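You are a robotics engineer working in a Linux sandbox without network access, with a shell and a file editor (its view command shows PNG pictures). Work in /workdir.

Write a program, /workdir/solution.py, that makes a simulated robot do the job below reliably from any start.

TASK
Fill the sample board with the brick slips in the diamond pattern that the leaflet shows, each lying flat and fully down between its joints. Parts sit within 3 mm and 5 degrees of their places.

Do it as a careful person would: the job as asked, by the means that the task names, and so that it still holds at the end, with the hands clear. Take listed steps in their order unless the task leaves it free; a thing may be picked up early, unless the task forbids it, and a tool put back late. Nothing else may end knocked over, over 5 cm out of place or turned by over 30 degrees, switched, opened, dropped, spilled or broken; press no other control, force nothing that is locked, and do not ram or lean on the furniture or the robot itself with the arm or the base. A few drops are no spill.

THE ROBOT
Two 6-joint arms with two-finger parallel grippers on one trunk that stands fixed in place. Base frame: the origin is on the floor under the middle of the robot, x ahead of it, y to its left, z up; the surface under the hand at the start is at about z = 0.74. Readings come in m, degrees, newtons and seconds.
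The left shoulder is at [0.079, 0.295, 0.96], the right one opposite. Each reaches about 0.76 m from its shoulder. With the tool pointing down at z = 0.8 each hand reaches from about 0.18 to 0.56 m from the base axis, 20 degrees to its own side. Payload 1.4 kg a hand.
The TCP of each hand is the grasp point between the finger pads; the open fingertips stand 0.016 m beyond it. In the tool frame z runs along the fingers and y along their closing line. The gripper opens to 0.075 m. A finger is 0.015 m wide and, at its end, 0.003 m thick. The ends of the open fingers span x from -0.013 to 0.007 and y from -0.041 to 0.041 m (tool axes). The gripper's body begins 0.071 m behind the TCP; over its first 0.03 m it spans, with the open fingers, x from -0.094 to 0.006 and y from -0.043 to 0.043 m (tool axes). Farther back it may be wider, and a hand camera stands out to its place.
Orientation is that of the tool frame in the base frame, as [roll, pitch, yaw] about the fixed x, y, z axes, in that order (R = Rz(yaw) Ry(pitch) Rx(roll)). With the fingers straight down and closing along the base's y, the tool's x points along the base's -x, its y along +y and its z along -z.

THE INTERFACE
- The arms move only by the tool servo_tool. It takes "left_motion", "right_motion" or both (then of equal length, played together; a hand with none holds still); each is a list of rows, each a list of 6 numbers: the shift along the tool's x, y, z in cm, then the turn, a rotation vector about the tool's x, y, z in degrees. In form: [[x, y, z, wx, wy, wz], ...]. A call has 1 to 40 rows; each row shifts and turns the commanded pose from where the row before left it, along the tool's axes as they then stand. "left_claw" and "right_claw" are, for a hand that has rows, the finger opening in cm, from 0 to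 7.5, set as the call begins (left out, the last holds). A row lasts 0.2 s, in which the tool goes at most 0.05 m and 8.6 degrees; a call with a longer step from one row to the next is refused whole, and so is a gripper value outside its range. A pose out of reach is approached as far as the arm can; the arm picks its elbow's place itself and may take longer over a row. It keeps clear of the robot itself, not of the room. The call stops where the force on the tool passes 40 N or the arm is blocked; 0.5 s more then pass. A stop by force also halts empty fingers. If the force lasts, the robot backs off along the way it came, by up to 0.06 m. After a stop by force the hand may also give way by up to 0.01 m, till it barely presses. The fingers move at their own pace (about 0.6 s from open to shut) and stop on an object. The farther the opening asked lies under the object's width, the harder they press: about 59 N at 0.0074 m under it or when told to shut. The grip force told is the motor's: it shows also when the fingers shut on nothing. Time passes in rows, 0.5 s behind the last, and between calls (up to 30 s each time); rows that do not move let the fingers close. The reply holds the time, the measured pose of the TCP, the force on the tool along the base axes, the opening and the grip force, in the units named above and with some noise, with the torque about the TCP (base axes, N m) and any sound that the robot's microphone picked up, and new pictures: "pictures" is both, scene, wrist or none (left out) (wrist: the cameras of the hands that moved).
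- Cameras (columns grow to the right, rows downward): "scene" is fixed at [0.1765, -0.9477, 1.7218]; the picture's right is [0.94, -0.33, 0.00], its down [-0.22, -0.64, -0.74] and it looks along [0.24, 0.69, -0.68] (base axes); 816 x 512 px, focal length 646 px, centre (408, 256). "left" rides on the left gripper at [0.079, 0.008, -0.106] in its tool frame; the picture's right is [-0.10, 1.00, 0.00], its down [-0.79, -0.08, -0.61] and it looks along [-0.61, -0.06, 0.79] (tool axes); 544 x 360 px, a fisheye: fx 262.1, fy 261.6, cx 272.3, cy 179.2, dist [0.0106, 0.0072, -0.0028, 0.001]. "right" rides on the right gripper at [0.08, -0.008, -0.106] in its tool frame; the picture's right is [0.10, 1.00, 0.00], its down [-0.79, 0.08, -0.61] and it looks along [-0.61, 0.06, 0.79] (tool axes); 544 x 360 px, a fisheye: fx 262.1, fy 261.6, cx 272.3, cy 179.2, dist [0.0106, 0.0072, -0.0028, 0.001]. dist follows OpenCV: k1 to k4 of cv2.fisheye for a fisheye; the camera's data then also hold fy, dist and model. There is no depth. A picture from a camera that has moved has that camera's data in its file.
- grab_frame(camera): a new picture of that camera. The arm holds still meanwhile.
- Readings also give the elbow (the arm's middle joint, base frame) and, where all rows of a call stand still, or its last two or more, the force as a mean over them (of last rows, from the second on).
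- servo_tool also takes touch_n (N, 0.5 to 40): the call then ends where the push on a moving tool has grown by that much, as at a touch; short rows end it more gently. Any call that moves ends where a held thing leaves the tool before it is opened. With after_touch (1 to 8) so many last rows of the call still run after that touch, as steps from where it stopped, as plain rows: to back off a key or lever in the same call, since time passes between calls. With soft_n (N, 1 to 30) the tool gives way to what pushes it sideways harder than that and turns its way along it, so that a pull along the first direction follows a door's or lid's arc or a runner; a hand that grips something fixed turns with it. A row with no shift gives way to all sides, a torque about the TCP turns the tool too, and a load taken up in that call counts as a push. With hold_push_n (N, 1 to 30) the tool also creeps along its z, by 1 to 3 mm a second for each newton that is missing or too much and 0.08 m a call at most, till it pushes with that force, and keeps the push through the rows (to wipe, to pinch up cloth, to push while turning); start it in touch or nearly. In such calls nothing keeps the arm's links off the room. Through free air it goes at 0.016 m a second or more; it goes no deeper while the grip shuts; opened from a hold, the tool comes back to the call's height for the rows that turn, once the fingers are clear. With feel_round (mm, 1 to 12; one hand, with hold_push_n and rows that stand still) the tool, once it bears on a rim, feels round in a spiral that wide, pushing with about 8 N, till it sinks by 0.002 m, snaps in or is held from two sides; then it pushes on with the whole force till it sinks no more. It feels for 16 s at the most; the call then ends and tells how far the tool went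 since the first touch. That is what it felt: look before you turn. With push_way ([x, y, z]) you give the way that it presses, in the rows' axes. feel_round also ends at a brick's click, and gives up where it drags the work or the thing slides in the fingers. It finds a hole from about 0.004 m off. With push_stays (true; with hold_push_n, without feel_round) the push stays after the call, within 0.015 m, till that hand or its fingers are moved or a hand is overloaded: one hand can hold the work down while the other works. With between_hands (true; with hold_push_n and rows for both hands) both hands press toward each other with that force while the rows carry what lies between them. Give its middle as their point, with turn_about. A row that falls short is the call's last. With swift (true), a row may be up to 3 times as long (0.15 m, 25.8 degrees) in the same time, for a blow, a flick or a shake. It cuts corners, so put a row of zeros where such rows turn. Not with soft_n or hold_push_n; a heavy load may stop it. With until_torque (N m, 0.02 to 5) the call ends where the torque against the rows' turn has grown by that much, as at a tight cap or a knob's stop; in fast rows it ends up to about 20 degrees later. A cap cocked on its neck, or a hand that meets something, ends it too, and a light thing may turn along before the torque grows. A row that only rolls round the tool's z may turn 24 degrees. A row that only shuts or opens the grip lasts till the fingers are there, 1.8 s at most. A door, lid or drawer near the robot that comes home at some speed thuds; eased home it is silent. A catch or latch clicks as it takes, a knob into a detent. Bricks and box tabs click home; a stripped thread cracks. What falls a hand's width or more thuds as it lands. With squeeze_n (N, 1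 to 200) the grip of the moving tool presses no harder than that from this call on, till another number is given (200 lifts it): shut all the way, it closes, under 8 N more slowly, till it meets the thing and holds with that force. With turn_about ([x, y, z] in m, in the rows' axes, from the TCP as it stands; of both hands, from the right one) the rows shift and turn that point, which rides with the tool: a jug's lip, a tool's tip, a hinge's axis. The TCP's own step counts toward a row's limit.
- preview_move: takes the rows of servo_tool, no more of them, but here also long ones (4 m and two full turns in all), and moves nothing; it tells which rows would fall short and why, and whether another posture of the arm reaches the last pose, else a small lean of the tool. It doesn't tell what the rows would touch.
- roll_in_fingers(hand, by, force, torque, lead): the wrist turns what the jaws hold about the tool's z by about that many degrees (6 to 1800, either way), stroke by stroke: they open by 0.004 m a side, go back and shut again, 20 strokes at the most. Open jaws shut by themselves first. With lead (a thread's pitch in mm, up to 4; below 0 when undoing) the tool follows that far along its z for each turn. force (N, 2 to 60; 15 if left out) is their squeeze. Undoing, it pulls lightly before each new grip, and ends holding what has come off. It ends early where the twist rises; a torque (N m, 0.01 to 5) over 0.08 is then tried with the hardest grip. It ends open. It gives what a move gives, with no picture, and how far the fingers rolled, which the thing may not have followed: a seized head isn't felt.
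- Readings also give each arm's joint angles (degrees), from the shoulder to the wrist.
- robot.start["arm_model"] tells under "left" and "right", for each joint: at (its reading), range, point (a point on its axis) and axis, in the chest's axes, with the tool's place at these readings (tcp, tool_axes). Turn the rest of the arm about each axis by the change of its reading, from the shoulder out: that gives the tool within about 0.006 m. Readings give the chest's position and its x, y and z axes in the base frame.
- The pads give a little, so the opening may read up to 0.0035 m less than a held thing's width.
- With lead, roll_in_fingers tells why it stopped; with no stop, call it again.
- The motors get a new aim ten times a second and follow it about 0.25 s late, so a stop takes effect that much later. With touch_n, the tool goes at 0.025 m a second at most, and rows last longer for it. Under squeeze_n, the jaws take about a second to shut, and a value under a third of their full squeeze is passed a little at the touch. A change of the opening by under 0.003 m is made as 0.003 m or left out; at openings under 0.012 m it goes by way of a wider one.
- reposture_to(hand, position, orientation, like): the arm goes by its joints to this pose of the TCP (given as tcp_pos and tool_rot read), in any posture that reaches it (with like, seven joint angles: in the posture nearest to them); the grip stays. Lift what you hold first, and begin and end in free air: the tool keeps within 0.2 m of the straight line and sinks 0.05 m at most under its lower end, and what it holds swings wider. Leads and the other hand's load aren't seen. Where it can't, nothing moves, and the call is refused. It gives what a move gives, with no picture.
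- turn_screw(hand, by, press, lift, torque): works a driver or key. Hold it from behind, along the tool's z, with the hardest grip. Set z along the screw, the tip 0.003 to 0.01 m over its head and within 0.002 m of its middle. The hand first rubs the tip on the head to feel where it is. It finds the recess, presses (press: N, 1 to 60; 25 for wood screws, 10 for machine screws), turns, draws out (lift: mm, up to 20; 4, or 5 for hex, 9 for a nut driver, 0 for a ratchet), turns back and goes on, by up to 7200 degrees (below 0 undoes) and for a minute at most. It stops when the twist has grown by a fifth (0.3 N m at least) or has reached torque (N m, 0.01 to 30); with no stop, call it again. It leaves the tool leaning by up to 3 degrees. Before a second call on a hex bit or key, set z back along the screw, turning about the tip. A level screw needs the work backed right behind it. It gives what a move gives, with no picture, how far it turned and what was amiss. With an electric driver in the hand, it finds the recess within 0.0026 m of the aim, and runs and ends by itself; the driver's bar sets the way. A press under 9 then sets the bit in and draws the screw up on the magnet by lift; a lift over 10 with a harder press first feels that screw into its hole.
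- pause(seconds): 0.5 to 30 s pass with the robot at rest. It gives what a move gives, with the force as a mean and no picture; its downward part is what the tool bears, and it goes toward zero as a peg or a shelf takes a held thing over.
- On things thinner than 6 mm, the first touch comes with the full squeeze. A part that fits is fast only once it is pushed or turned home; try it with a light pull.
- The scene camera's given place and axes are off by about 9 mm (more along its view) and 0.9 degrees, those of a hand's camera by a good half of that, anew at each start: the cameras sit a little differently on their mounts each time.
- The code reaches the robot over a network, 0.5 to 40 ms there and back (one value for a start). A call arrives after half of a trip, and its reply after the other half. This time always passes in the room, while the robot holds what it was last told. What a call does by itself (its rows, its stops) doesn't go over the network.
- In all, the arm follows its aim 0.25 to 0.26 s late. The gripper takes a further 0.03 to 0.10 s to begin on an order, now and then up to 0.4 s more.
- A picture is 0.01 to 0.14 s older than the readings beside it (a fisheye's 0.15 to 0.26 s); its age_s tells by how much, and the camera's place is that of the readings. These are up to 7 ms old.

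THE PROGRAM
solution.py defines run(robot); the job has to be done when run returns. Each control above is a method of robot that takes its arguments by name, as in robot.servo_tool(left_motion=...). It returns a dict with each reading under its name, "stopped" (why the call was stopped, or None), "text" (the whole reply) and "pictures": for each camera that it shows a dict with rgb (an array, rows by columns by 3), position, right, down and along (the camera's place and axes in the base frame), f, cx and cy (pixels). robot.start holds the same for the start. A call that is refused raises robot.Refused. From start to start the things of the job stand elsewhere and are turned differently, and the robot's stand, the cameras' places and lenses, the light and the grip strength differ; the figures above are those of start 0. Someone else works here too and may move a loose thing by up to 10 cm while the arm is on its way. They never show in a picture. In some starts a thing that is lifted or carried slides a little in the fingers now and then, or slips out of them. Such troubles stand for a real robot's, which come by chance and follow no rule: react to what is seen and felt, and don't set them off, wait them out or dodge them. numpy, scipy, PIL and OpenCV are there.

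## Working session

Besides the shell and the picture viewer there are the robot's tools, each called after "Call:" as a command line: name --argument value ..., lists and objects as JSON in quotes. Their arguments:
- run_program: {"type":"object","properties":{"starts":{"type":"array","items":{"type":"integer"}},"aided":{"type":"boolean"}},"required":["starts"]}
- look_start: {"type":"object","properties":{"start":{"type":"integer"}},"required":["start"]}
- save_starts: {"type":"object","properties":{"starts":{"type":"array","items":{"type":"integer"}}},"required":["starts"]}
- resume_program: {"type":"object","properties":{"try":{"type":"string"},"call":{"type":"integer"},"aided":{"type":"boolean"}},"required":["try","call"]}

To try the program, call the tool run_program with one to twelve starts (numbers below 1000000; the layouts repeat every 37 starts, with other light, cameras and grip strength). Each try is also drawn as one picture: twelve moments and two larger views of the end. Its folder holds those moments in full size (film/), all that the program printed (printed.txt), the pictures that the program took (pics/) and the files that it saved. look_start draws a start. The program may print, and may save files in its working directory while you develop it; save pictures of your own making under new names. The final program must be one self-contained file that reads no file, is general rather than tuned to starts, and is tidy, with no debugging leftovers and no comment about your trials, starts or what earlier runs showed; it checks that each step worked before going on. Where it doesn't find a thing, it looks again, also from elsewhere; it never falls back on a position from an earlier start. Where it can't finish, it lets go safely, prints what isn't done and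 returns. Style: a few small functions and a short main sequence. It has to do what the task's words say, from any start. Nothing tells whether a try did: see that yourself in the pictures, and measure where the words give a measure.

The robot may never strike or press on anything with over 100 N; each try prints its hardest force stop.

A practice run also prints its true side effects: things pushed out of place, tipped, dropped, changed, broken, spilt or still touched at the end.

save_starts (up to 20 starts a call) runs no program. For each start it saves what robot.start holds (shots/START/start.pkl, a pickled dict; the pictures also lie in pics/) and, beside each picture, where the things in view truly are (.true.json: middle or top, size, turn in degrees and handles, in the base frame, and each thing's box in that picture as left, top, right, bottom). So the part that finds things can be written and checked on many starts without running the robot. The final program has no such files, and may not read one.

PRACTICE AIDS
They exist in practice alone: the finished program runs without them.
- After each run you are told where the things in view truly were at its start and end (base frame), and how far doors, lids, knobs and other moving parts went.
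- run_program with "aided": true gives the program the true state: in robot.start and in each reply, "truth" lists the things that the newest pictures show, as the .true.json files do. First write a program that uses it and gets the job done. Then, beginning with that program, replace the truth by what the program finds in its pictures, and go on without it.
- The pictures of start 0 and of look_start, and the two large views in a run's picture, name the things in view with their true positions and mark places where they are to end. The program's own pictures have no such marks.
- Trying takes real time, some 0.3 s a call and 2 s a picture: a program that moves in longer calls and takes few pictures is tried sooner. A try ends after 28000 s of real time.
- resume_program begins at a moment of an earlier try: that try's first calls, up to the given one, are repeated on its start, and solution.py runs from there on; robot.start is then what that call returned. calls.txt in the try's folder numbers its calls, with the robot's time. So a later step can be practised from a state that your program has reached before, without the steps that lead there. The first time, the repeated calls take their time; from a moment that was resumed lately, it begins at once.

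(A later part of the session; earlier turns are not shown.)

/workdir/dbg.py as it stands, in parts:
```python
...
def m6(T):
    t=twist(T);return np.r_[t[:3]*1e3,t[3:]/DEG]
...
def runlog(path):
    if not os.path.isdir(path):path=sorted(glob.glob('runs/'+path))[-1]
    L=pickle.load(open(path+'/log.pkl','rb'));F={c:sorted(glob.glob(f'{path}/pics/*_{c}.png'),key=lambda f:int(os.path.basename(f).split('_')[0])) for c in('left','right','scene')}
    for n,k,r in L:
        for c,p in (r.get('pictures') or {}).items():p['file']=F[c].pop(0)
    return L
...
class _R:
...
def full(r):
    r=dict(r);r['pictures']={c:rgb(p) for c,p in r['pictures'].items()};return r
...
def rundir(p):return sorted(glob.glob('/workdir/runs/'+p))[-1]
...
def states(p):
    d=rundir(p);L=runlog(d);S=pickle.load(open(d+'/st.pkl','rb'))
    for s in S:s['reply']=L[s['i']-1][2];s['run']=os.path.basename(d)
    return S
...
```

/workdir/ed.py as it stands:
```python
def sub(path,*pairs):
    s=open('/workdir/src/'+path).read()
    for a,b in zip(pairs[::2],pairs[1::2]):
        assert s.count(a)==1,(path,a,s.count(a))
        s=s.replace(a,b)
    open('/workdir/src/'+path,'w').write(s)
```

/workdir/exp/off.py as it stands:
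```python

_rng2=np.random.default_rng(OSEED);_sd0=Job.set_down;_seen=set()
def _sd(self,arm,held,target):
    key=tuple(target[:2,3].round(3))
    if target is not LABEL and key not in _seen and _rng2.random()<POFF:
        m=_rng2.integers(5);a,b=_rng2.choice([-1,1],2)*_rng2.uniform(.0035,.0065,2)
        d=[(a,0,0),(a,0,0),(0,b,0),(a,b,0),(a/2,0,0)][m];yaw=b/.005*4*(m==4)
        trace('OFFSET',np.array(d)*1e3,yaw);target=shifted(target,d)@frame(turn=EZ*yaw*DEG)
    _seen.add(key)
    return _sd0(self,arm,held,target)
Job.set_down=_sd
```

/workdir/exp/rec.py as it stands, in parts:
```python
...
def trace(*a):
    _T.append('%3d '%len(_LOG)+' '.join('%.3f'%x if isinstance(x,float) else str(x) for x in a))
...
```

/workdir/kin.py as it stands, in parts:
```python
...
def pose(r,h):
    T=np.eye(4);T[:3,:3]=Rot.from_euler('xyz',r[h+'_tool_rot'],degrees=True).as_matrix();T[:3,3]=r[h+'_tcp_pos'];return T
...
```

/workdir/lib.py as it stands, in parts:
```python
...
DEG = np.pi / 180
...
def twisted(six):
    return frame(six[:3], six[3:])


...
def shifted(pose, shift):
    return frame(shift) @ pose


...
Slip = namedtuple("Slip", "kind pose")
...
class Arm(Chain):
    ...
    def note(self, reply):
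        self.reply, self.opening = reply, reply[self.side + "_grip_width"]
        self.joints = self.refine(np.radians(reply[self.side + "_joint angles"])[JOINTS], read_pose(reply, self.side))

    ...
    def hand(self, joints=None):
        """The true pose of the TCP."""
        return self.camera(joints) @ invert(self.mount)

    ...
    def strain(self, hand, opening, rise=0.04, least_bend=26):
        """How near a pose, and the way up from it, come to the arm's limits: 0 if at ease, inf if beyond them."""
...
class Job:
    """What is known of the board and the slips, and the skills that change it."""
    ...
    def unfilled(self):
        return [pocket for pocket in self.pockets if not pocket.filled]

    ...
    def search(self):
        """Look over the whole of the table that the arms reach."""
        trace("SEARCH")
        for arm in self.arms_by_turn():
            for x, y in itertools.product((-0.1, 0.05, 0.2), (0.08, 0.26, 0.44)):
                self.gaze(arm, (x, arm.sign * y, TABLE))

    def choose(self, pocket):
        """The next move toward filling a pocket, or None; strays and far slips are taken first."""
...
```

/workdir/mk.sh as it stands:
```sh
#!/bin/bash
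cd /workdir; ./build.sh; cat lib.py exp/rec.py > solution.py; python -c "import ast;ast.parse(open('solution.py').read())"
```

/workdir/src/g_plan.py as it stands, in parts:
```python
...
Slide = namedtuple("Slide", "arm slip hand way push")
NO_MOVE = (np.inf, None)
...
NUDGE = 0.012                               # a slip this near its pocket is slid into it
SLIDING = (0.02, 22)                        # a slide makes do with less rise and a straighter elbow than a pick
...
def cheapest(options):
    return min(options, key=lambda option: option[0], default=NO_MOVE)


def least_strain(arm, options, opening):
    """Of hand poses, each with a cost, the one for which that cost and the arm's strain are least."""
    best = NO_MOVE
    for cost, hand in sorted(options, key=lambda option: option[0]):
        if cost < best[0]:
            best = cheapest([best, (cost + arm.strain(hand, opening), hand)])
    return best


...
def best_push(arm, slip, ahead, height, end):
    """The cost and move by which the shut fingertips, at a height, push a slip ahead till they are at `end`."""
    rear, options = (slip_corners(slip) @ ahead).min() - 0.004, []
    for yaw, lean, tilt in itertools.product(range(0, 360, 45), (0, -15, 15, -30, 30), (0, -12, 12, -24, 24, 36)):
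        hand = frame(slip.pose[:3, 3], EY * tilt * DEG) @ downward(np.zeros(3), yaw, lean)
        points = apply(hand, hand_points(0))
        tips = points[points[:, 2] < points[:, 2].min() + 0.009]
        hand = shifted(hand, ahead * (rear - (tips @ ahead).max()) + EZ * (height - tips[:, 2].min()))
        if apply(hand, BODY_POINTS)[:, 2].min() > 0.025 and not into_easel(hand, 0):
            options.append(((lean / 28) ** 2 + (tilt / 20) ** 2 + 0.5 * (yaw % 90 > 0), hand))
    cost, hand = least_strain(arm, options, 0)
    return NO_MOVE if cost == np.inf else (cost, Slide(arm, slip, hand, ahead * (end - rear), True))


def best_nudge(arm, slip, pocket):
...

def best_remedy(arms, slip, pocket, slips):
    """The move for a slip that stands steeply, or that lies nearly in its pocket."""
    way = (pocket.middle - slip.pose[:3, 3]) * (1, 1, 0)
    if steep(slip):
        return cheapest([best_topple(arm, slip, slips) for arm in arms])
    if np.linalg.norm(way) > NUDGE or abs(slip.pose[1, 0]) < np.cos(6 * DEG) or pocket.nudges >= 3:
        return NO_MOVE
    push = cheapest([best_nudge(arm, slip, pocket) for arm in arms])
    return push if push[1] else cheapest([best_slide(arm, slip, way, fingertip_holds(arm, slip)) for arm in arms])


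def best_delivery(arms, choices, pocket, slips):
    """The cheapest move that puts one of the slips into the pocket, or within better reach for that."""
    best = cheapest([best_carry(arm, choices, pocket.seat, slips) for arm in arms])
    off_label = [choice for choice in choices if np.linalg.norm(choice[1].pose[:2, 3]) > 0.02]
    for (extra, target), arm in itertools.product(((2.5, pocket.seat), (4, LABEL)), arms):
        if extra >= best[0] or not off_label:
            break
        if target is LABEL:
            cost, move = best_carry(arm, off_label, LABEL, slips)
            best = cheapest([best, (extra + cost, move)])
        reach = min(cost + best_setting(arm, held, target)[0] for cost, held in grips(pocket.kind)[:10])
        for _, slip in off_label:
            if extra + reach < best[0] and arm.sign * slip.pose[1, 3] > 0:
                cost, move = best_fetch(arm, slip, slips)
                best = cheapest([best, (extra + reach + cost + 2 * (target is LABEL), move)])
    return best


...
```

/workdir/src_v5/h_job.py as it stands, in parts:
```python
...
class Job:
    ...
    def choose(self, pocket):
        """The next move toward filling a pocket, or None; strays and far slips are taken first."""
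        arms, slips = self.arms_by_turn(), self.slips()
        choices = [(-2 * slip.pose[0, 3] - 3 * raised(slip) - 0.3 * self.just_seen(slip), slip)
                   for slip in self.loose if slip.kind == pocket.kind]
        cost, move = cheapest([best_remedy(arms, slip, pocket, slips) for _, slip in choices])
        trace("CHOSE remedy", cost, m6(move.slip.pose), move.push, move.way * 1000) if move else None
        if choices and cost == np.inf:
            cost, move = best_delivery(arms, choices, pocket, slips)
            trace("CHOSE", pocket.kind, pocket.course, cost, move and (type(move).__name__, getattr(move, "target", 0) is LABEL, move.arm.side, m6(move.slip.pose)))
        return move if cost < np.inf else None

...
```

```bash
cd /workdir && cat dbg.py; cat an46.py; cat an47.py; ls runs/039_start134 runs/039_start134/pics | head -30
```

```text
import pickle,cv2,numpy as np
from lib import *
np.set_printoptions(precision=2,suppress=True,linewidth=170)
def load(i): return pickle.load(open(f'/workdir/shots/{i}/start.pkl','rb'))
def canvas(view,s=2,gamma=.8):
    im=(255*(view.lens['rgb'][...,::-1]/255.)**gamma).astype(np.uint8)
    im[cv2.morphologyEx(view.usable.astype(np.uint8),cv2.MORPH_GRADIENT,np.ones((2,2)))>0]=(255,128,0)
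    return cv2.resize(im,None,fx=s,fy=s,interpolation=cv2.INTER_CUBIC)
def dots(im,view,fit,s=2,col=(0,255,0)):
    for u,ok in zip((view.project(apply(fit.pose,fit.edges.points))+.5)*s-.5,fit.found):
        cv2.circle(im,(int(round(u[0])),int(round(u[1]))),1,col if ok else(255,0,255),-1)
    return im
def sheet(o,n=2,path='v/a.png'):
    o=list(o)
    while len(o)%n:o.append(o[0]*0)
    cv2.imwrite(path,np.vstack([np.hstack(o[r:r+n]) for r in range(0,len(o),n)]))
def m6(T):
    t=twist(T);return np.r_[t[:3]*1e3,t[3:]/DEG]
COL={'red':(0,255,255),'half':(255,255,0),'yellow':(255,0,0),'grey':(0,255,0)}
def boxes(im,view,camera,slips,s=2):
    for sl in slips:
        P=corners(SIZE[sl.kind])[[1,3,7,5,1]];P=np.vstack([np.linspace(a,b,6) for a,b in zip(P,P[1:])])
        u=(view.project(apply(invert(camera)@sl.pose,P))+.5)*s-.5
        cv2.polylines(im,[np.rint(u*8).astype(np.int32)],False,COL[sl.kind],1,cv2.LINE_AA,3)
    return im
import glob,json,os
def runlog(path):
    if not os.path.isdir(path):path=sorted(glob.glob('runs/'+path))[-1]
    L=pickle.load(open(path+'/log.pkl','rb'));F={c:sorted(glob.glob(f'{path}/pics/*_{c}.png'),key=lambda f:int(os.path.basename(f).split('_')[0])) for c in('left','right','scene')}
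    for n,k,r in L:
        for c,p in (r.get('pictures') or {}).items():p['file']=F[c].pop(0)
    return L
def rgb(p):
    p=dict(p);p['rgb']=cv2.imread(p['file'])[...,::-1].copy();return p
def pics(L,idx,s=1.5,n=2):
    o=[]
    for i in idx:
        for p in L[i-1][2]['pictures'].values():
            im=cv2.resize(cv2.imread(p['file']),None,fx=s,fy=s,interpolation=cv2.INTER_CUBIC);cv2.putText(im,str(i),(5,25),0,.8,(0,255,255),2);o.append(im)
    sheet(o,n)
import lib
lib.trace=lambda *a:None
class _R:
    def __init__(s,st):s.start=st
def full(r):
    r=dict(r);r['pictures']={c:rgb(p) for c,p in r['pictures'].items()};return r
def replay(path):
    L=runlog(path);R=_R(full(L[0][2]));A={s:Arm(R,s) for s in('left','right')};PK=leaflet_pockets();seen=set()
    for i,(n,k,r) in enumerate(L[1:],2):
        for c in (r.get('pictures') or {}):
            if c=='scene':continue
            a=A[c];a.note(full(r))
            if c not in seen:
                a.fit_fingers(View(a.reply['pictures'][c]));v=a.view()
                F=max([fit_board(v,g,doubt_of(6,2.5),PK,[]) for g in board_guesses(v,a.camera(),PK)[:3]],key=lambda f:f.found.sum());a.learn(F);seen.add(c);a.first=True
            else:
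                v=a.view();F=fit_board(v,invert(a.camera()),a.board_doubt(),PK,[]);a.first=False
                if support(F)>.65 and len(F.found)>80:a.learn(F)
            yield i,a,v
lib.m6=m6
def rundir(p):return sorted(glob.glob('/workdir/runs/'+p))[-1]
class Replay:
    class Refused(Exception):pass
    def __init__(s,L):s.L=L;s.i=0;s.start=full(L[0][2])
    def __getattr__(s,n):
        def f(**k):
            s.i+=1;return full(s.L[s.i][2])
        return f
def states(p):
    d=rundir(p);L=runlog(d);S=pickle.load(open(d+'/st.pkl','rb'))
    for s in S:s['reply']=L[s['i']-1][2];s['run']=os.path.basename(d)
    return S
def view_of(s):
    v=View(rgb(s['reply']['pictures'][s['side']]),s['balance']);v.cover([apply(invert(s['mount']),x) for x in hand_solids(s['opening'])]);return v
def pockets_of(s):
    P=sorted(leaflet_pockets(),key=lambda pocket:(pocket.course,abs(pocket.middle[1])))
    for p,f in zip(P,s['filled']):p.filled=f
    return P
KIND={'red brick slip':'red','yellow brick slip':'yellow','grey brick slip':'grey','red half slip':'half'}
def truth(s):
    "true slips in view, in the board frame as the arm had it"
    return [Slip(KIND[t['name']],invert(s['board'])@frame(t['centre'],EZ*t['yaw']*DEG)) for t in s['reply'].get('truth',[]) if t['name'] in KIND]
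def true_board(S):
    "true board pose from the seated slips in the truth"
    T={}
    for s in S[-14:]:
        for t in s['reply'].get('truth',[]):
            if abs(t['centre'][2]-.762)<.0006 and t['tilt']==0:T[tuple(np.round(t['centre'][:2],2))]=t['centre']
    C=np.array(list(T.values()));c=(C.max(0)+C.min(0))/2
    return frame((round((c[0]-.025)/.05)*.05+.025,round(c[1]/.05)*.05,.762))
def truth_near(s,B,kind,p):
    T=[(t,apply(invert(B),t['centre'])) for t in s['reply'].get('truth',[]) if KIND.get(t['name'])==kind]
    return min(T,key=lambda a:np.linalg.norm(a[1]-p)) if T else (None,None)
def heading(pose):return np.arctan2(pose[1,0],pose[0,0])
from dbg import *
import sys
np.set_printoptions(precision=0,suppress=True,linewidth=220)
run,side,a,b=sys.argv[1],sys.argv[2],int(sys.argv[3]),int(sys.argv[4])
L=runlog(rundir(run));K=Chain(L[0][2],side)
for i in range(a,b+1):
    n,k,r=L[i-1]
    if 'refused' in r:print(i,n,r);continue
    if n=='grab_frame':print(i,'pic',k);continue
    T=read_pose(r,side);j=np.radians(r[side+'_joint angles'])[JOINTS];p=apply(T,hand_points(r[side+'_grip_width']));g=(np.abs(p-STAND_MIDDLE)-STAND_HALF).max(1)
    rows=np.array(k.get(side+'_motion',[[0]*6]))
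    print(i,n[:5],len(rows),'tcp',T[:3,3]*1e3,'z',T[:3,2]*100,'x',T[:3,0]*100,'j',np.degrees(j),'F',np.array(r[side+'_ft_force']),'gap %.0f'%(g.min()*1e3),'cam %.0f'%(K.camera_gap(j)*1e3),'op %.0f'%(r[side+'_grip_width']*1e3),(r['stopped'] or '')[:40],'OOR' if 'out of reach' in r['text'] else '')
from dbg import *
import sys,re
np.set_printoptions(precision=0,suppress=True,linewidth=220)
for d in sorted(glob.glob('runs/03[2348]_*')):
    if not os.path.exists(d+'/log.pkl'):continue
    L=pickle.load(open(d+'/log.pkl','rb'));C={};drags={int(l.split()[0]) for l in open(d+'/trace.txt') if ' DRAG ' in l}
    for i,(n,k,r) in enumerate(L,1):
        if 'refused' in r:continue
        if n=='reposture_to':C[k['hand']]=pose_at(k['position'],k['orientation'])
        if n!='servo_tool':continue
        side='left' if 'left_motion' in k else 'right';rows=k[side+'_motion']
        if C.get(side) is None:continue
        for x in rows:C[side]=C[side]@twisted(np.array(x)/np.repeat([100,1/DEG],3))
        T=read_pose(r,side);dv=(C[side][:3,3]-T[:3,3])*1e3;ang=np.degrees(np.linalg.norm(twist(invert(T)@C[side])[3:]))
        if (i in drags or (i+1 in drags and len(rows)==40) or 'blocked' in (r['stopped'] or '')) and (np.linalg.norm(dv)>38 or r['stopped'] or len(rows)==40):
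            print(d[5:],i,len(rows),'dev',dv,round(np.linalg.norm(dv)),'ang %.0f'%ang,'j3',round(r[side+'_joint angles'][3]),'F',np.array(r[side+'_ft_force']),'tcp',T[:3,3]*1e3,(r['stopped'] or '')[:60])
        if r['stopped'] or 'out of reach' in r['text']:C[side]=None
runs/039_start134:
calls.txt
film
film.png
log.pkl
pics
printed.txt
solution.py
st.pkl
trace.txt

runs/039_start134/pics:
000_left.json
000_left.png
000_right.json
000_right.png
000_scene.json
000_scene.png
005_right.json
005_right.png
006_right.json
006_right.png
009_right.json
009_right.png
011_right.json
011_right.png
014_right.json
014_right.png
016_right.json
016_right.png
```

```bash
cd /workdir && cat ed.py && cat > an49.py <<'EOF'
from dbg import *
import sys,time
np.set_printoptions(precision=1,suppress=True,linewidth=200)
def job_at(run,i):
    d=rundir(run);L=runlog(d);S=states(run);job=Job(_R(full(L[0][2])))
    for a in job.arms:
        s=[s for s in S if s['side']==a.side and s['i']<=i][-1]
        a.mount,a.errors,a.balance=s['mount'],s['errors'],s['balance'];a.note(L[i-1][2])
    s=[s for s in S if s['i']<=i][-1]
    for p,f in zip(job.pockets,s['filled']):p.filled=f
    job.loose=[Slip(*x) for x in s['loose']];job.working=[a for a in job.arms if a.side==s['side']][0]
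    return job
from dbg import _R
if __name__=='__main__':
    run,i=sys.argv[1],int(sys.argv[2]);job=job_at(run,i)
    print([(s.kind,m6(s.pose)) for s in job.loose])
    p=job.unfilled()[0];t=time.time();m=job.choose(p)
    print(p.kind,p.middle,type(m).__name__,time.time()-t)
    if m:print(m.arm.side,m6(m.slip.pose),m.hand[:3,3]*1e3,m.hand[:3,2],getattr(m,'way',0)*1e3,getattr(m,'push',None))
EOF
python an49.py 039_start134 602; python an49.py 039_start58 320
```

```text
def sub(path,*pairs):
    s=open('/workdir/src/'+path).read()
    for a,b in zip(pairs[::2],pairs[1::2]):
        assert s.count(a)==1,(path,a,s.count(a))
        s=s.replace(a,b)
    open('/workdir/src/'+path,'w').write(s)Traceback (most recent call last):
  File "/workdir/an49.py", line 15, in <module>
    run,i=sys.argv[1],int(sys.argv[2]);job=job_at(run,i)
                                           ~~~~~~^^^^^^^
  File "/workdir/an49.py", line 8, in job_at
    a.mount,a.errors,a.balance=s['mount'],s['errors'],s['balance'];a.note(L[i-1][2])
                                                                   ~~~~~~^^^^^^^^^^^
  File "/workdir/lib.py", line 718, in note
    self.reply, self.opening = reply, reply[self.side + "_grip_width"]
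                                      ~~~~~^^^^^^^^^^^^^^^^^^^^^^^^^^^
KeyError: 'left_grip_width'
Traceback (most recent call last):
  File "/workdir/an49.py", line 15, in <module>
    run,i=sys.argv[1],int(sys.argv[2]);job=job_at(run,i)
                                           ~~~~~~^^^^^^^
  File "/workdir/an49.py", line 8, in job_at
    a.mount,a.errors,a.balance=s['mount'],s['errors'],s['balance'];a.note(L[i-1][2])
                                                                   ~~~~~~^^^^^^^^^^^
  File "/workdir/lib.py", line 718, in note
    self.reply, self.opening = reply, reply[self.side + "_grip_width"]
                                      ~~~~~^^^^^^^^^^^^^^^^^^^^^^^^^^^
KeyError: 'left_grip_width'
```

```bash
cd /workdir && sed -i "s/a.note(L\[i-1\]\[2\])/a.note([r for _,_,r in L[:i] if a.side+'_grip_width' in r][-1])/" an49.py && python an49.py 039_start134 602; python an49.py 039_start58 320
```

```text
[]
red [-0.1  0.1  0. ] NoneType 5.2928924560546875e-05
[('half', array([ 45.7, 371.4, -11.4,   0.1,   0.2, -91.7])), ('half', array([ 47.9, 444.3, -11.1,   0.1,  -0.1, 102.1])), ('red', array([-116.2,  393.8,  -12. ,    0.3,   -0.1,   96.3])), ('yellow', array([-28.1, 416.4, -11.4,   0.3,  -0.2,  97.1])), ('red', array([ 113.4, -245.8,  -11.8,    0.2,    0.1,   90.9]))]
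grey [-0.1  0.1  0. ] NoneType 2.574920654296875e-05
```

```bash
cd /workdir && python - <<'EOF'
from ed import sub
sub('g_plan.py',
'''            options.append(((lean / 28) ** 2 + (tilt / 20) ** 2 + 0.5 * (yaw % 90 > 0), hand))
    cost, hand = least_strain(arm, options, 0)
    return NO_MOVE if cost == np.inf else (cost, Slide(arm, slip, hand, ahead * (end - rear), True))
''','''            options.append(((lean / 28) ** 2 + (tilt / 20) ** 2 + 0.5 * (yaw % 90 > 0), hand))
    way = ahead * (end - rear)
    cost, hand = least_strain(arm, options, 0, way)
    return NO_MOVE if cost == np.inf else (cost, Slide(arm, slip, hand, way, True))
''',
'''def least_strain(arm, options, opening):
    """Of hand poses, each with a cost, the one for which that cost and the arm's strain are least."""
    best = NO_MOVE
    for cost, hand in sorted(options, key=lambda option: option[0]):
        if cost < best[0]:
            best = cheapest([best, (cost + arm.strain(hand, opening), hand)])
''','''def least_strain(arm, options, opening, way=None):
    """Of hand poses with costs, the one with least cost and strain from which the hand can also go on by a way."""
    best = NO_MOVE
    for cost, hand in sorted(options, key=lambda option: option[0]):
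        if cost < best[0] and (way is None or arm.strain(shifted(hand, way), opening, *SLIDING) < np.inf):
            best = cheapest([best, (cost + arm.strain(hand, opening), hand)])
''',
'''    if np.linalg.norm(way) > NUDGE or abs(slip.pose[1, 0]) < np.cos(6 * DEG) or pocket.nudges >= 3:
        return NO_MOVE
''','''    if not nearly_home(slip, pocket):
        return NO_MOVE
''',
'''def best_remedy(arms, slip, pocket, slips):
''','''def nearly_home(slip, pocket):
    return np.linalg.norm(slip.pose[:2, 3] - pocket.middle[:2]) < NUDGE and abs(slip.pose[0, 0]) < np.sin(6 * DEG)


def best_remedy(arms, slip, pocket, slips):
''',
'''            if extra + reach < best[0] and arm.sign * slip.pose[1, 3] > 0:
''','''            if extra + reach < best[0] and arm.sign * slip.pose[1, 3] > 0 and not nearly_home(slip, pocket):
''')
sub('h_job.py',
'''        if choices and cost == np.inf:
            cost, move = best_delivery(arms, choices, pocket, slips)
''','''        if choices and (cost == np.inf or pocket.nudges >= 3):
            cost, move = cheapest([(cost + pocket.nudges, move), best_delivery(arms, choices, pocket, slips)])
''')
EOF
./build.sh; cat > t3.py <<'EOF'
from an49 import *
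def show(job,p):
    t=time.time();m=job.choose(p)
    print(p.kind,p.middle*1e3,type(m).__name__,'%.1f s'%(time.time()-t))
    if m:print('  ',m.arm.side,m6(m.slip.pose),m.hand[:3,3]*1e3,m.hand[:3,2]*100,getattr(m,'way',0)*1e3,getattr(m,'push',None))
def T(v):return twisted(np.array(v)*np.repeat([1e-3,DEG],3))
if __name__=='__main__':
    job=job_at('039_start134',602);p=job.unfilled()[0]
    for v in ([-120,113.2,5,6.5,-3.7,88.9],[-119.7,113.2,5.7,3.6,-6.6,88.5],[-119.4,122.5,6.8,.1,.3,90.2],[-120,106.5,5,-4.5,4.5,90],[-123,110,5,8,8,90],[-117,110,5,-8,-8,90]):
        job.loose=[Slip('red',T(v))]
        for p.nudges in (0,3):show(job,p)
    job=job_at('039_start58',320);p=job.unfilled()[0];job.loose.append(Slip('grey',T([151.2,249.6,.9,71.9,-64.9,-63.9])));show(job,p)
EOF
python t3.py
```

```text
red [-120.  110.    0.] Slide 0.3 s
   left [-120.   113.2    5.     6.5   -3.7   88.9] [-119.   172.1   29.5] [   0.    0. -100.] [ -0.  -17.4  -0. ] True
red [-120.  110.    0.] Slide 2.0 s
   left [-120.   113.2    5.     6.5   -3.7   88.9] [-119.   172.1   29.5] [   0.    0. -100.] [ -0.  -17.4  -0. ] True
red [-120.  110.    0.] Slide 0.3 s
   left [-119.7  113.2    5.7    3.6   -6.6   88.5] [-118.7  172.3   29.5] [   0.    0. -100.] [ -0.  -17.6  -0. ] True
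red [-120.  110.    0.] Slide 1.9 s
   left [-119.7  113.2    5.7    3.6   -6.6   88.5] [-118.7  172.3   29.5] [   0.    0. -100.] [ -0.  -17.6  -0. ] True
red [-120.  110.    0.] Slide 2.5 s
   left [-119.4  122.5    6.8    0.1    0.3   90.2] [-121.7  114.4   32.8] [   0.    0. -100.] [ 57.4 138.6   0. ] False
red [-120.  110.    0.] Slide 2.4 s
   left [-119.4  122.5    6.8    0.1    0.3   90.2] [-121.7  114.4   32.8] [   0.    0. -100.] [ 57.4 138.6   0. ] False
red [-120.  110.    0.] Slide 0.1 s
   left [-120.   106.5    5.    -4.5    4.5   90. ] [-119.    48.    29.5] [   0.    0. -100.] [ 0.  17.3  0. ] True
red [-120.  110.    0.] Slide 1.7 s
   left [-120.   106.5    5.    -4.5    4.5   90. ] [-119.    48.    29.5] [   0.    0. -100.] [ 0.  17.3  0. ] True
red [-120.  110.    0.] Slide 0.6 s
   right [-123.  110.    5.    8.    8.   90.] [-153.1  106.8   30.2] [-39.3  25.9 -88.2] [17.6  0.   0. ] True
red [-120.  110.    0.] Slide 2.4 s
   right [-123.  110.    5.    8.    8.   90.] [-153.1  106.8   30.2] [-39.3  25.9 -88.2] [17.6  0.   0. ] True
red [-120.  110.    0.] Slide 0.1 s
   left [-117.  110.    5.   -8.   -8.   90.] [-79.4 110.   29.5] [   0.    0. -100.] [-17.6  -0.   -0. ] True
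red [-120.  110.    0.] Slide 1.7 s
   left [-117.  110.    5.   -8.   -8.   90.] [-79.4 110.   29.5] [   0.    0. -100.] [-17.6  -0.   -0. ] True
grey [-60.  55.   0.] Slide 1.0 s
   left [151.2 249.6   0.9  71.9 -64.9 -63.9] [125.1 247.4  31.8] [ 50.    0.  -86.6] [38.8  4.4  0. ] True
```

```bash
cd /workdir && cat > an50.py <<'EOF'
import glob,re,numpy as np,os,ast
np.set_printoptions(precision=0,suppress=True,linewidth=220)
rows=[]
for d in sorted(glob.glob('runs/03[2-9]_*')+glob.glob('runs/04*')):
    if not os.path.exists(d+'/trace.txt') or d.endswith('039_start134') and 0:continue
    T=open(d+'/trace.txt').read().split('\n');last=None
    for n,l in enumerate(T):
        if ' CHOSE ' in l and "'Slide'" in l:
            last=(l.split()[2],np.array(ast.literal_eval(re.search(r'array\((\[.*?\])\)',l).group(1))),re.search(r"'(left|right)'",l).group(1))
        if ' DRAG ' in l and last and last[1][2]<-5:
            v=[np.array(x.replace(',',' ').split(),float) for x in re.findall(r'\[(.*?)\]',l)]
            after=None
            for m in T[n+1:n+12]:
                if ' scan ' in m:
                    c=[np.array(x[1:]) for x in ast.literal_eval(m[m.index('['):]) if x[0]==last[0] and np.linalg.norm(np.array(x[1:3])-last[1][:2]-v[2][:2]/2)<60]
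                    if c:after=c[0];break
                if ' CHOSE ' in m:break
            u=v[2]/np.linalg.norm(v[2])
            rows.append((last[1][0],d[5:],int(l.split()[0]),last[0],last[2],last[1][:2],v[2][:2],v[1]@u,v[1][2],None if after is None else (after[:2]-last[1][:2])@u[:2],v[3][2],-v[3]@u,'' if after is None or after[2]<-8 else 'UP'))
for r in sorted(rows,key=lambda r:r[0]):
    print('%-14s %4d %-6s %-5s'%r[1:5],'at',r[5],'way',r[6],'finger %3.0f dz %3.0f slip %s Fz %4.1f Fpull %4.1f %s'%(r[7],r[8],'  ?' if r[9] is None else '%3.0f'%r[9],r[10],r[11],r[12]),'FELL' if r[8]<-9 else '')
EOF
python an50.py
```

```text
032_start42     406 grey   right at [-159. -258.] way [58.  0.] finger  62 dz  -1 slip  51 Fz  8.0 Fpull  4.5  
032_start42     574 red    left  at [-158.  404.] way [58.  0.] finger  66 dz  -3 slip  62 Fz  7.5 Fpull  4.9  
032_start40     594 red    left  at [-158.  397.] way [58.  0.] finger  60 dz  -0 slip  46 Fz  9.2 Fpull  5.5  
039_start97     468 yellow left  at [-151.  268.] way [46. 46.] finger 107 dz -21 slip  11 Fz  2.3 Fpull  2.2  FELL
033_start118    545 red    left  at [-149.  424.] way [ 60. -25.] finger  65 dz  -1 slip  47 Fz  7.9 Fpull  5.6  
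034_start118    391 red    right at [-148. -401.] way [60. 25.] finger  64 dz  -1 slip  56 Fz  9.1 Fpull  6.5  
034_start130    413 red    right at [-147. -416.] way [60. 25.] finger  66 dz  -3 slip  53 Fz  8.6 Fpull  5.3  
039_start60     416 yellow left  at [-147.  267.] way [60. 25.] finger  71 dz  -2 slip  58 Fz  7.9 Fpull  6.6  
039_start134    463 yellow left  at [-147.  267.] way [60. 25.] finger  86 dz -21 slip  21 Fz  4.7 Fpull  4.3  FELL
039_start81     428 red    right at [-146. -404.] way [65.  0.] finger  76 dz  -2 slip  56 Fz  9.8 Fpull  6.1  
034_start118    426 red    left  at [-146.  424.] way [ 60. -25.] finger  67 dz  -2 slip  49 Fz  8.2 Fpull  4.8  
034_start76     451 red    right at [-146. -400.] way [58.  0.] finger  69 dz  -5 slip  49 Fz  7.7 Fpull  5.7  
038_start23     459 yellow left  at [-146.  266.] way [46. 46.] finger  70 dz  -4 slip   ? Fz  8.9 Fpull  5.9  
039_start97     276 grey   right at [-146. -277.] way [65.  0.] finger 112 dz -17 slip  44 Fz  0.1 Fpull  1.3  FELL
033_start118    513 red    right at [-145. -403.] way [ 60. -25.] finger  69 dz  -0 slip  56 Fz 10.4 Fpull  5.1  
039_start93     434 red    right at [-144. -416.] way [60. 25.] finger 112 dz -17 slip  19 Fz  0.4 Fpull  1.2  FELL
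033_start93      87 red    left  at [-144.  413.] way [65.  0.] finger  70 dz  -3 slip  55 Fz  8.4 Fpull  5.1  
034_start130     80 red    left  at [-142.  412.] way [65.  0.] finger  67 dz  -2 slip  46 Fz  7.5 Fpull  5.6  
033_start93     454 red    right at [-142. -416.] way [60. 25.] finger  78 dz  -3 slip  66 Fz  6.1 Fpull  3.9  
038_start60     295 grey   right at [-142. -275.] way [65.  0.] finger  60 dz  -1 slip  48 Fz  8.5 Fpull  5.9  
039_start134    374 grey   right at [-142. -276.] way [65.  0.] finger 112 dz -17 slip  33 Fz  0.3 Fpull  1.8  FELL
039_start60     287 grey   right at [-141. -277.] way [65.  0.] finger  69 dz  -2 slip  58 Fz  9.3 Fpull  5.6  
033_start93     388 yellow left  at [-140.  274.] way [60. 25.] finger  66 dz  -2 slip  56 Fz  9.3 Fpull  5.8  
034_start130    358 yellow left  at [-140.  272.] way [ 60. -25.] finger  65 dz  -1 slip  46 Fz  8.1 Fpull  6.1  
039_start97     475 yellow left  at [-140.  273.] way [60. 25.] finger 103 dz -20 slip  21 Fz  2.6 Fpull  3.6  FELL
039_start93     355 yellow left  at [-139.  274.] way [65.  0.] finger  62 dz  -2 slip  47 Fz  8.9 Fpull  5.5  
038_start23     304 grey   right at [-137. -276.] way [65.  0.] finger  62 dz  -0 slip  48 Fz  9.8 Fpull  6.2  
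033_start118    475 yellow left  at [-132.  250.] way [65.  0.] finger  70 dz  -1 slip  60 Fz  8.9 Fpull  6.3  
034_start118    358 yellow left  at [-131.  250.] way [65.  0.] finger  70 dz  -2 slip  58 Fz  8.2 Fpull  5.4  
034_start118    276 grey   right at [-128. -262.] way [ 46. -46.] finger  72 dz  -1 slip  58 Fz  9.6 Fpull  4.5  
039_start81     275 grey   right at [-127. -262.] way [ 46. -46.] finger  70 dz  -1 slip  50 Fz  7.8 Fpull  4.7  
033_start118    288 grey   right at [-127. -262.] way [ 46. -46.] finger  69 dz  -2 slip  52 Fz  8.0 Fpull  4.7  
039_start81     355 yellow left  at [-127.  253.] way [60. 25.] finger 113 dz -14 slip  15 Fz  1.0 Fpull  1.5  FELL
039_start134    471 yellow left  at [-127.  273.] way [65.  0.] finger 101 dz -21 slip  35 Fz  2.5 Fpull  4.0  FELL
039_start93     275 grey   right at [-127. -281.] way [65.  0.] finger  72 dz  -2 slip  56 Fz  9.6 Fpull  5.1  
033_start93     306 grey   right at [-126. -281.] way [ 60. -25.] finger  76 dz  -3 slip  58 Fz  6.6 Fpull  4.1  
034_start130    281 grey   right at [-126. -281.] way [ 60. -25.] finger 103 dz -13 slip  52 Fz  1.3 Fpull  1.5  FELL
039_start97     513 red    right at [-125. -423.] way [58.  0.] finger  60 dz  -1 slip  35 Fz  9.2 Fpull  6.5  
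038_start23     493 red    right at [-124. -424.] way [58.  0.] finger  60 dz  -2 slip  45 Fz  9.4 Fpull  6.1  
039_start134    505 red    right at [-124. -424.] way [58.  0.] finger  65 dz  -1 slip  49 Fz  8.6 Fpull  5.1  
039_start60     448 red    right at [-123. -424.] way [58.  0.] finger  68 dz  -5 slip  53 Fz  7.2 Fpull  4.9  
039_start93     441 red    right at [-123. -417.] way [65.  0.] finger  77 dz  -4 slip  56 Fz  8.0 Fpull  4.3  
038_start60     478 red    right at [-122. -423.] way [58.  0.] finger  59 dz  -3 slip  44 Fz  9.3 Fpull  5.8  
038_start61     295 grey   right at [-120. -259.] way [58.  0.] finger  60 dz  -1 slip  48 Fz  8.9 Fpull  4.8  
039_start97     482 yellow left  at [-120.  281.] way [58.  0.] finger  59 dz  -2 slip  38 Fz  9.9 Fpull  4.9  
039_start81     362 yellow left  at [-113.  258.] way [58.  0.] finger  55 dz  -2 slip  45 Fz  9.8 Fpull  6.3  
038_start61     407 yellow left  at [-112.  266.] way [58.  0.] finger  61 dz  -2 slip  52 Fz  9.1 Fpull  5.5  
039_start134    381 grey   right at [-109. -273.] way [58.  0.] finger  50 dz   0 slip  31 Fz 10.9 Fpull  6.4  
038_start21     311 grey   left  at [146. 255.] way [-65.   0.] finger  73 dz  -3 slip  51 Fz  5.4 Fpull  5.9  
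033_start74     297 grey   left  at [176. 272.] way [-65.   0.] finger  68 dz  -3 slip  42 Fz  7.3 Fpull  6.1  
039_start97     576 red    right at [ 184. -243.] way [-65.   0.] finger 114 dz -21 slip  30 Fz  4.2 Fpull  2.7  FELL
039_start60     332 grey   left  at [188. 222.] way [-41.  41.] finger  67 dz  -3 slip  51 Fz  7.6 Fpull  5.9  
038_start21     299 grey   left  at [190. 252.] way [-65.   0.] finger  65 dz  -3 slip  44 Fz  7.7 Fpull  5.1  
033_start84     452 red    right at [ 193. -272.] way [-65.   0.] finger  72 dz  -4 slip  44 Fz  7.3 Fpull  4.3  
039_start134    306 grey   left  at [193. 228.] way [-54.  22.] finger  63 dz  -3 slip  36 Fz  8.9 Fpull  5.5  
032_start43     437 grey   left  at [197. 253.] way [-54.  22.] finger  63 dz  -2 slip  48 Fz  8.5 Fpull  5.3  
039_start58     310 grey   left  at [198. 254.] way [-65.   0.] finger  83 dz -19 slip  47 Fz  2.9 Fpull  4.5 UP FELL
039_start134    299 grey   left  at [198. 220.] way [-46.  46.] finger  99 dz -20 slip   9 Fz  3.9 Fpull  1.8  FELL
039_start60     325 grey   left  at [199. 174.] way [-25.  60.] finger  70 dz  -4 slip  48 Fz  6.1 Fpull  4.8  
032_start40     410 grey   left  at [203. 253.] way [-22.  54.] finger  64 dz  -2 slip  56 Fz  6.6 Fpull  4.5  
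039_start97     569 red    right at [ 203. -243.] way [-65.   0.] finger 104 dz -21 slip  19 Fz  4.4 Fpull  3.0  FELL
039_start134    283 grey   left  at [204. 165.] way [ 0. 65.] finger  74 dz  -2 slip  39 Fz  5.8 Fpull  4.8  
038_start60     518 red    right at [ 204. -254.] way [-65.   0.] finger  72 dz  -4 slip  49 Fz  7.0 Fpull  4.9  
039_start134    290 grey   left  at [209. 204.] way [-46.  46.] finger 101 dz -22 slip  19 Fz  0.5 Fpull  1.0  FELL
032_start51     564 red    right at [ 211. -248.] way [-60. -25.] finger  71 dz  -4 slip  41 Fz  7.7 Fpull  5.1  
034_start75     296 grey   left  at [211. 215.] way [-46.  46.] finger  71 dz  -4 slip  49 Fz  5.7 Fpull  4.4  
039_start60     488 red    right at [ 212. -252.] way [-65.   0.] finger  70 dz  -4 slip  51 Fz  6.7 Fpull  5.2  
039_start58     301 grey   left  at [212. 255.] way [-65.   0.] finger  74 dz -19 slip  14 Fz  0.5 Fpull  1.0  FELL
033_start84     440 red    right at [ 212. -262.] way [-60. -25.] finger  37 dz   6 slip  22 Fz  0.5 Fpull -0.7  
038_start60     339 grey   left  at [212. 185.] way [ 0. 65.] finger  80 dz  -2 slip  39 Fz  5.5 Fpull  3.1  
038_start23     534 red    right at [ 213. -250.] way [-65.   0.] finger  68 dz  -2 slip  48 Fz  7.4 Fpull  5.8  
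038_start23     351 grey   left  at [213. 181.] way [ 0. 65.] finger  73 dz  -2 slip  43 Fz  5.6 Fpull  4.4  
038_start60     356 grey   left  at [213. 225.] way [-60.  25.] finger  78 dz  -4 slip  55 Fz  6.0 Fpull  4.3  
038_start23     360 grey   left  at [214. 224.] way [-60.  25.] finger  78 dz  -1 slip  53 Fz  6.2 Fpull  5.3  
039_start58     187 half   right at [ 218. -358.] way [-65.   0.] finger  68 dz  -3 slip  40 Fz  5.4 Fpull  4.9  
032_start43     430 grey   left  at [221. 222.] way [-46.  46.] finger  72 dz  -3 slip  39 Fz  5.6 Fpull  4.0  
039_start134    545 red    right at [ 222. -236.] way [-25. -60.] finger  75 dz  -1 slip  37 Fz  6.0 Fpull  4.9  
039_start97     374 grey   left  at [223. 230.] way [ 0. 65.] finger  76 dz  -2 slip  23 Fz  5.2 Fpull  2.9  
039_start58     294 grey   left  at [223. 252.] way [-65.   0.] finger  84 dz -23 slip  11 Fz  2.4 Fpull  4.9  FELL
039_start97     353 grey   left  at [224. 156.] way [ 0. 65.] finger  73 dz  -3 slip  22 Fz  5.2 Fpull  3.1  
038_start21     288 grey   left  at [224. 255.] way [-65.   0.] finger  46 dz   0 slip  34 Fz  0.3 Fpull  0.4  
039_start97     381 grey   left  at [225. 253.] way [ 0. 65.] finger  74 dz  -4 slip  32 Fz  6.2 Fpull  3.8  
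039_start97     560 red    right at [ 226. -233.] way [-60. -25.] finger  72 dz  -4 slip  25 Fz  8.4 Fpull  1.1  
039_start97     360 grey   left  at [227. 178.] way [ 0. 65.] finger  75 dz  -3 slip  25 Fz  6.1 Fpull  3.3  
039_start97     346 grey   left  at [231. 135.] way [-25.  60.] finger  73 dz  -5 slip  22 Fz  6.8 Fpull  4.4  
039_start97     367 grey   left  at [231. 203.] way [-25.  60.] finger  74 dz  -4 slip  28 Fz  7.2 Fpull  4.2  
038_start60     331 grey   left  at [231. 135.] way [-25.  60.] finger  72 dz  -3 slip  53 Fz  6.4 Fpull  5.4  
039_start134    276 grey   left  at [231. 134.] way [-46.  46.] finger  71 dz  -4 slip  41 Fz  6.8 Fpull  4.3  
038_start23     336 grey   left  at [232. 135.] way [-25.  60.] finger  71 dz  -2 slip  49 Fz  7.5 Fpull  5.4  
039_start60     318 grey   left  at [232. 134.] way [-46.  46.] finger  70 dz  -4 slip  52 Fz  7.5 Fpull  4.7  
032_start51     557 red    right at [ 234. -250.] way [-65.   0.] finger  99 dz -22 slip  23 Fz  4.1 Fpull  4.3  FELL
038_start61     326 grey   left  at [242. 260.] way [-25.  60.] finger  68 dz  -1 slip  44 Fz  6.5 Fpull  4.4  
039_start97     553 red    right at [ 246. -207.] way [-46. -46.] finger  72 dz  -3 slip  32 Fz  6.4 Fpull  3.5  
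039_start60     481 red    right at [ 246. -207.] way [-46. -46.] finger  74 dz  -4 slip  56 Fz  7.9 Fpull  4.1  
038_start23     527 red    right at [ 247. -207.] way [-46. -46.] finger  70 dz  -1 slip  54 Fz  7.2 Fpull  4.9  
038_start60     511 red    right at [ 247. -207.] way [-46. -46.] finger  77 dz  -2 slip  63 Fz  7.1 Fpull  4.2  
039_start134    538 red    right at [ 247. -207.] way [-46. -46.] finger  78 dz  -2 slip  38 Fz  6.7 Fpull  4.3  
038_start21     396 half   right at [ 247. -354.] way [-60.  25.] finger   5 dz   2 slip  -1 Fz  0.6 Fpull -5.1  
038_start21     409 half   right at [ 248. -354.] way [-60.  25.] finger  72 dz  -7 slip  57 Fz  7.0 Fpull  5.9  
039_start58     179 half   right at [ 250. -359.] way [-65.   0.] finger  69 dz  -3 slip  32 Fz  4.3 Fpull  4.9  
032_start51     546 red    right at [ 251. -198.] way [-25. -60.] finger  75 dz  -3 slip  53 Fz  5.1 Fpull  4.7  
038_start21     373 half   right at [ 252. -355.] way [-60.  25.] finger  10 dz   1 slip   5 Fz  0.9 Fpull -3.5  
033_start91     319 half   left  at [254. 368.] way [-65.   0.] finger 101 dz -21 slip  66 Fz  5.6 Fpull  0.2 UP FELL
032_start51     449 half   right at [ 257. -306.] way [-60. -25.] finger  75 dz  -5 slip  52 Fz  6.9 Fpull  3.9  
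```

```bash
cd /workdir && ls -lt exp | head -30; ls runs | tr '\n' ' '; cat mkd.sh mko.sh mkr.py; for f in $(ls -t exp/*drag* exp/*slide* 2>/dev/null | head -3); do echo "--- $f"; cat $f; done
```

```text
total 60
-rw-r--r-- 1 agent agent 1220 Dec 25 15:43 e6.py
-rw-r--r-- 1 agent agent 1524 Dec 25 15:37 e5.py
-rw-r--r-- 1 agent agent 1974 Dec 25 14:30 rec.py
-rw-r--r-- 1 agent agent 1153 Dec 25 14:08 drop.py
-rw-r--r-- 1 agent agent  210 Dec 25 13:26 top.py
-rw-r--r-- 1 agent agent  713 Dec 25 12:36 rel.py
-rw-r--r-- 1 agent agent 1946 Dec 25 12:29 tilt.py
-rw-r--r-- 1 agent agent  534 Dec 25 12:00 off.py
-rw-r--r-- 1 agent agent 2217 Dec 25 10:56 drag2.py
-rw-r--r-- 1 agent agent 1920 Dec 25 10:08 drag1.py
-rw-r--r-- 1 agent agent 3383 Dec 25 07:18 e4.py
-rw-r--r-- 1 agent agent 4737 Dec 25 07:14 e3.py
-rw-r--r-- 1 agent agent 1422 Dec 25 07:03 e2.py
-rw-r--r-- 1 agent agent 1558 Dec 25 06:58 e1.py
002_start1 003_start0 004_start10 004_start17 004_start19 005_start3 006_start19 007_start4 008_start4 009_start3 010_start3 011_start4 012_start19 012_start4 013_start10 013_start11 013_start7 014_start44 014_start47 015_start47 016_start47 017_start47 018_start44 018_start47 018_start56 019_start44 020_start37 020_start46 020_start54 020_start81 021_start54 022_start54 023_start54 024_start41 024_start45 024_start54 024_start81 025_start81 026_start56 026_start81 027_start81 028_start38 028_start39 028_start49 028_start50 029_start39 030_start39 031_start39 032_start40 032_start42 032_start43 032_start51 033_start118 033_start74 033_start83 033_start84 033_start91 033_start93 034_start118 034_start130 034_start75 034_start76 034_start82 034_start85 035_start20 035_start21 035_start22 035_start23 035_start24 035_start25 036_start23 037_start23 038_start21 038_start23 038_start60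 038_start61 039_start134 039_start58 039_start60 039_start81 039_start93 039_start97 #!/bin/bash
cd /workdir; ./mk.sh; echo "SEED,NDROP,PDROP=$1,$2,$3" >> solution.py; cat exp/drop.py >> solution.py
#!/bin/bash
cd /workdir; ./mk.sh; echo "OSEED,POFF=$1,$2" >> solution.py; cat exp/off.py >> solution.py
"mkr.py run idx exp.py : solution.py that restores the job's state as of log index idx and calls exp(job,robot)"
import sys,base64,zlib,subprocess
subprocess.run('./build.sh')
from dbg import *
p,i,e=sys.argv[1],int(sys.argv[2]),sys.argv[3]
S=states(p);L=pickle.load(open(rundir(p)+'/log.pkl','rb'));st=dict(L[0][2]);st.pop('truth',None)
arms={side:{k:[s for s in S if s['side']==side and s['i']<=i][-1][k] for k in('errors','mount','balance')} for side in('left','right')}
nxt=[s for s in S if s['i']>i][0];last=[s for s in S if s['i']<=i][-1]
blob=base64.b64encode(zlib.compress(pickle.dumps((st,arms,nxt['filled'],nxt['loose'],last['side'])))).decode()
open('solution.py','w').write(open('lib.py').read()+'''
def run(robot):
    import pickle,base64,zlib
    st,arms,filled,loose,side=pickle.loads(zlib.decompress(base64.b64decode("%s")))
    for p in st['pictures'].values():p['rgb']=np.zeros((360,544,3),np.uint8)
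    now=robot.start;robot.start=st;job=Job(robot)
    for a in job.arms:
        vars(a).update(arms[a.side]);a.lasting=a.errors.copy();a.doubt=a.doubt*.02;a.note(now);a.aim=a.joints;a.in_step=False
        if a.side==side:job.working=a
    for p,f in zip(job.pockets,filled):p.filled=f
    job.loose=[Slip(*s) for s in loose]
    exp(job,robot)
'''%blob+open(e).read()+open('exp/rec.py').read())
--- exp/drag2.py
def true_slip(robot,arm,near):
    T=[t for t in robot.grab_frame(camera=arm.side)['truth']] or [t for t in robot.grab_frame(camera='scene')['truth']]
    t=min(T,key=lambda t:np.linalg.norm(np.array(t['centre'])-near));return np.array(t['centre']),t['yaw'],t['tilt']
def exp(job,robot):
    arm=job.arms[1];c=np.array([.184,-.353,.75])
    for lean,roll,N,pull in((25,0,6.5,5.5),(25,0,10,5.5),(25,0,10,3),(25,0,6.5,2),(25,90,6.5,4),(25,90,10,5),(25,45,8,4),(15,0,8,4),(15,0,6.5,5.5),(15,0,12,6)):
        job.loose=[];job.gaze(arm,apply(invert(arm.board()),c),.22,False);slip=min(job.loose,key=lambda s:np.linalg.norm(apply(arm.board(),s.pose[:3,3])-c))
        c,y0,tilt=true_slip(robot,arm,c);c0=c
        opts=[downward(apply(slip.pose,(0,0,.01))-EX*.004,180+sw,lean)@frame(EX*.005*(roll==0),EZ*r*DEG) for sw in(0,-15,-30) for r in(roll,-roll)]
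        cost,hand=least_strain(arm,[(0,h) for h in opts],0)
        print('TRY',lean,roll,N,pull,c*1e3,cost,end=' ')
        if cost==np.inf:print();continue
        job.visit(arm,shifted(hand,EZ*.05),0);arm.go(shifted(hand,EZ*.02));arm.close_in(hand,[.012],.002);path=[]
        for d,f in((0,0),(0,1),(.01,1),(.02,1),(.03,1),(.04,1),(.05,1)):
            h=shifted(hand,EX*d);F=EX*pull*f-N*EZ;j=arm.joints_for(h,arm.joints);p=F@h[:3,:3]
            path.append(j+np.r_[p,np.cross(EZ*TIP,p)]@arm.jacobian(j)/STIFFNESS)
        arm.drive(path,step=.006,free=False);tip=(apply(arm.hand(),EZ*TIP)-apply(hand,EZ*TIP))*1e3;F=arm.reply['right_ft_force'];st=(arm.reply['stopped'] or '')[:60]
        arm.rise();job.loose=[];job.gaze(arm,apply(invert(arm.board()),c+EX*.04),.22,False);c,y,tilt=true_slip(robot,arm,c)
        print('  tip',tip,'slip',(c-c0)*1e3,y-y0,tilt,F,st)
        back=c[0]-.192
        if back>.004:
            p=slip.pose[:3,3]+(c-c0);h=downward(p+EX*.045,90,0)
            _,h=least_strain(arm,[(0,shifted(downward(p+EX*.045,yw,l),-EX*(back+.016))) for yw in(180,150,-150) for l in(0,15)],0)
            if h is None:continue
            h=shifted(h,EX*(back+.016))
            job.visit(arm,shifted(h,EZ*.05),0);arm.go(shifted(h,EZ*.015));arm.go(h);arm.go(shifted(h,-EX*(.014+back)),step=.005,free=False);arm.go(h,free=False);arm.rise();c=c-EX*back
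--- exp/drag1.py

def true_slip(robot,arm,near):
    T=[t for t in robot.grab_frame(camera='scene')['truth']]+[t for t in robot.grab_frame(camera=arm.side)['truth']]
    t=min(T,key=lambda t:np.linalg.norm(np.array(t['centre'])-near));return np.array(t['centre']),t['yaw'],t['tilt']
def exp(job,robot):
    arm=job.arms[1];c=np.array([.687,-.214,.75])
    for off,N,pull,along in((0.006,7,4.5,0),(0.006,4,3,0),(0.006,5.5,0,0),(0.006,5.5,6,0),(.014,5.5,4,0),(0.006,5.5,4,.03)):
        job.gaze(arm,apply(invert(arm.board()),c),.22,False);slip=job.loose[0]
        out=unit((apply(arm.board(),slip.pose[:3,3])-arm.points[0])*(1,1,0))@arm.board()[:3,:3];yaw=np.degrees(np.arctan2(-out[1],-out[0]))
        lean=35 if downward(np.zeros(3),yaw,35)[0,2]>0 else -35
        hand=downward(apply(slip.pose,(along,0,.01))+out*(off+.004),yaw,lean)
        j=arm.joints_for(hand);print('TRY',off,N,pull,along,None if j is None else j[2]/DEG,c*1e3)
        if j is None or j[2]<18*DEG:continue
        job.visit(arm,shifted(hand,EZ*.025),0);arm.close_in(hand,[.012],.002);c,_,tilt=true_slip(robot,arm,c);c0=c;path=[]
        for d,f in((0,0),(0,1),(.01,1),(.02,1),(.03,1),(.04,1)):
            h=shifted(hand,-out*d);F=-out*pull*f-N*EZ;j=arm.joints_for(h,arm.joints);p=F@h[:3,:3]
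            path.append(j+np.r_[p,np.cross(EZ*TIP,p)]@arm.jacobian(j)/STIFFNESS)
        arm.drive(path,step=.006,free=False)
        c,y,tilt=true_slip(robot,arm,c)
        print('  tip',(apply(arm.hand(),EZ*TIP)-apply(hand,EZ*TIP))*1e3,'slip',(c-c0)*1e3,y,tilt,arm.reply['right_ft_force'],(arm.reply['stopped'] or '')[:60])
        arm.rise();c,y,tilt=true_slip(robot,arm,c);back=.68-c[0]
        if back>.004:
            h=downward(slip.pose[:3,3]+(c-c0)-out*.04,yaw,lean);job.visit(arm,shifted(h,EZ*.04),0);arm.go(shifted(h,EZ*.015));arm.go(h);arm.go(shifted(h,out*(.015+back)),step=.005,free=False);arm.go(h,free=False);arm.rise();c,y,tilt=true_slip(robot,arm,c)
```

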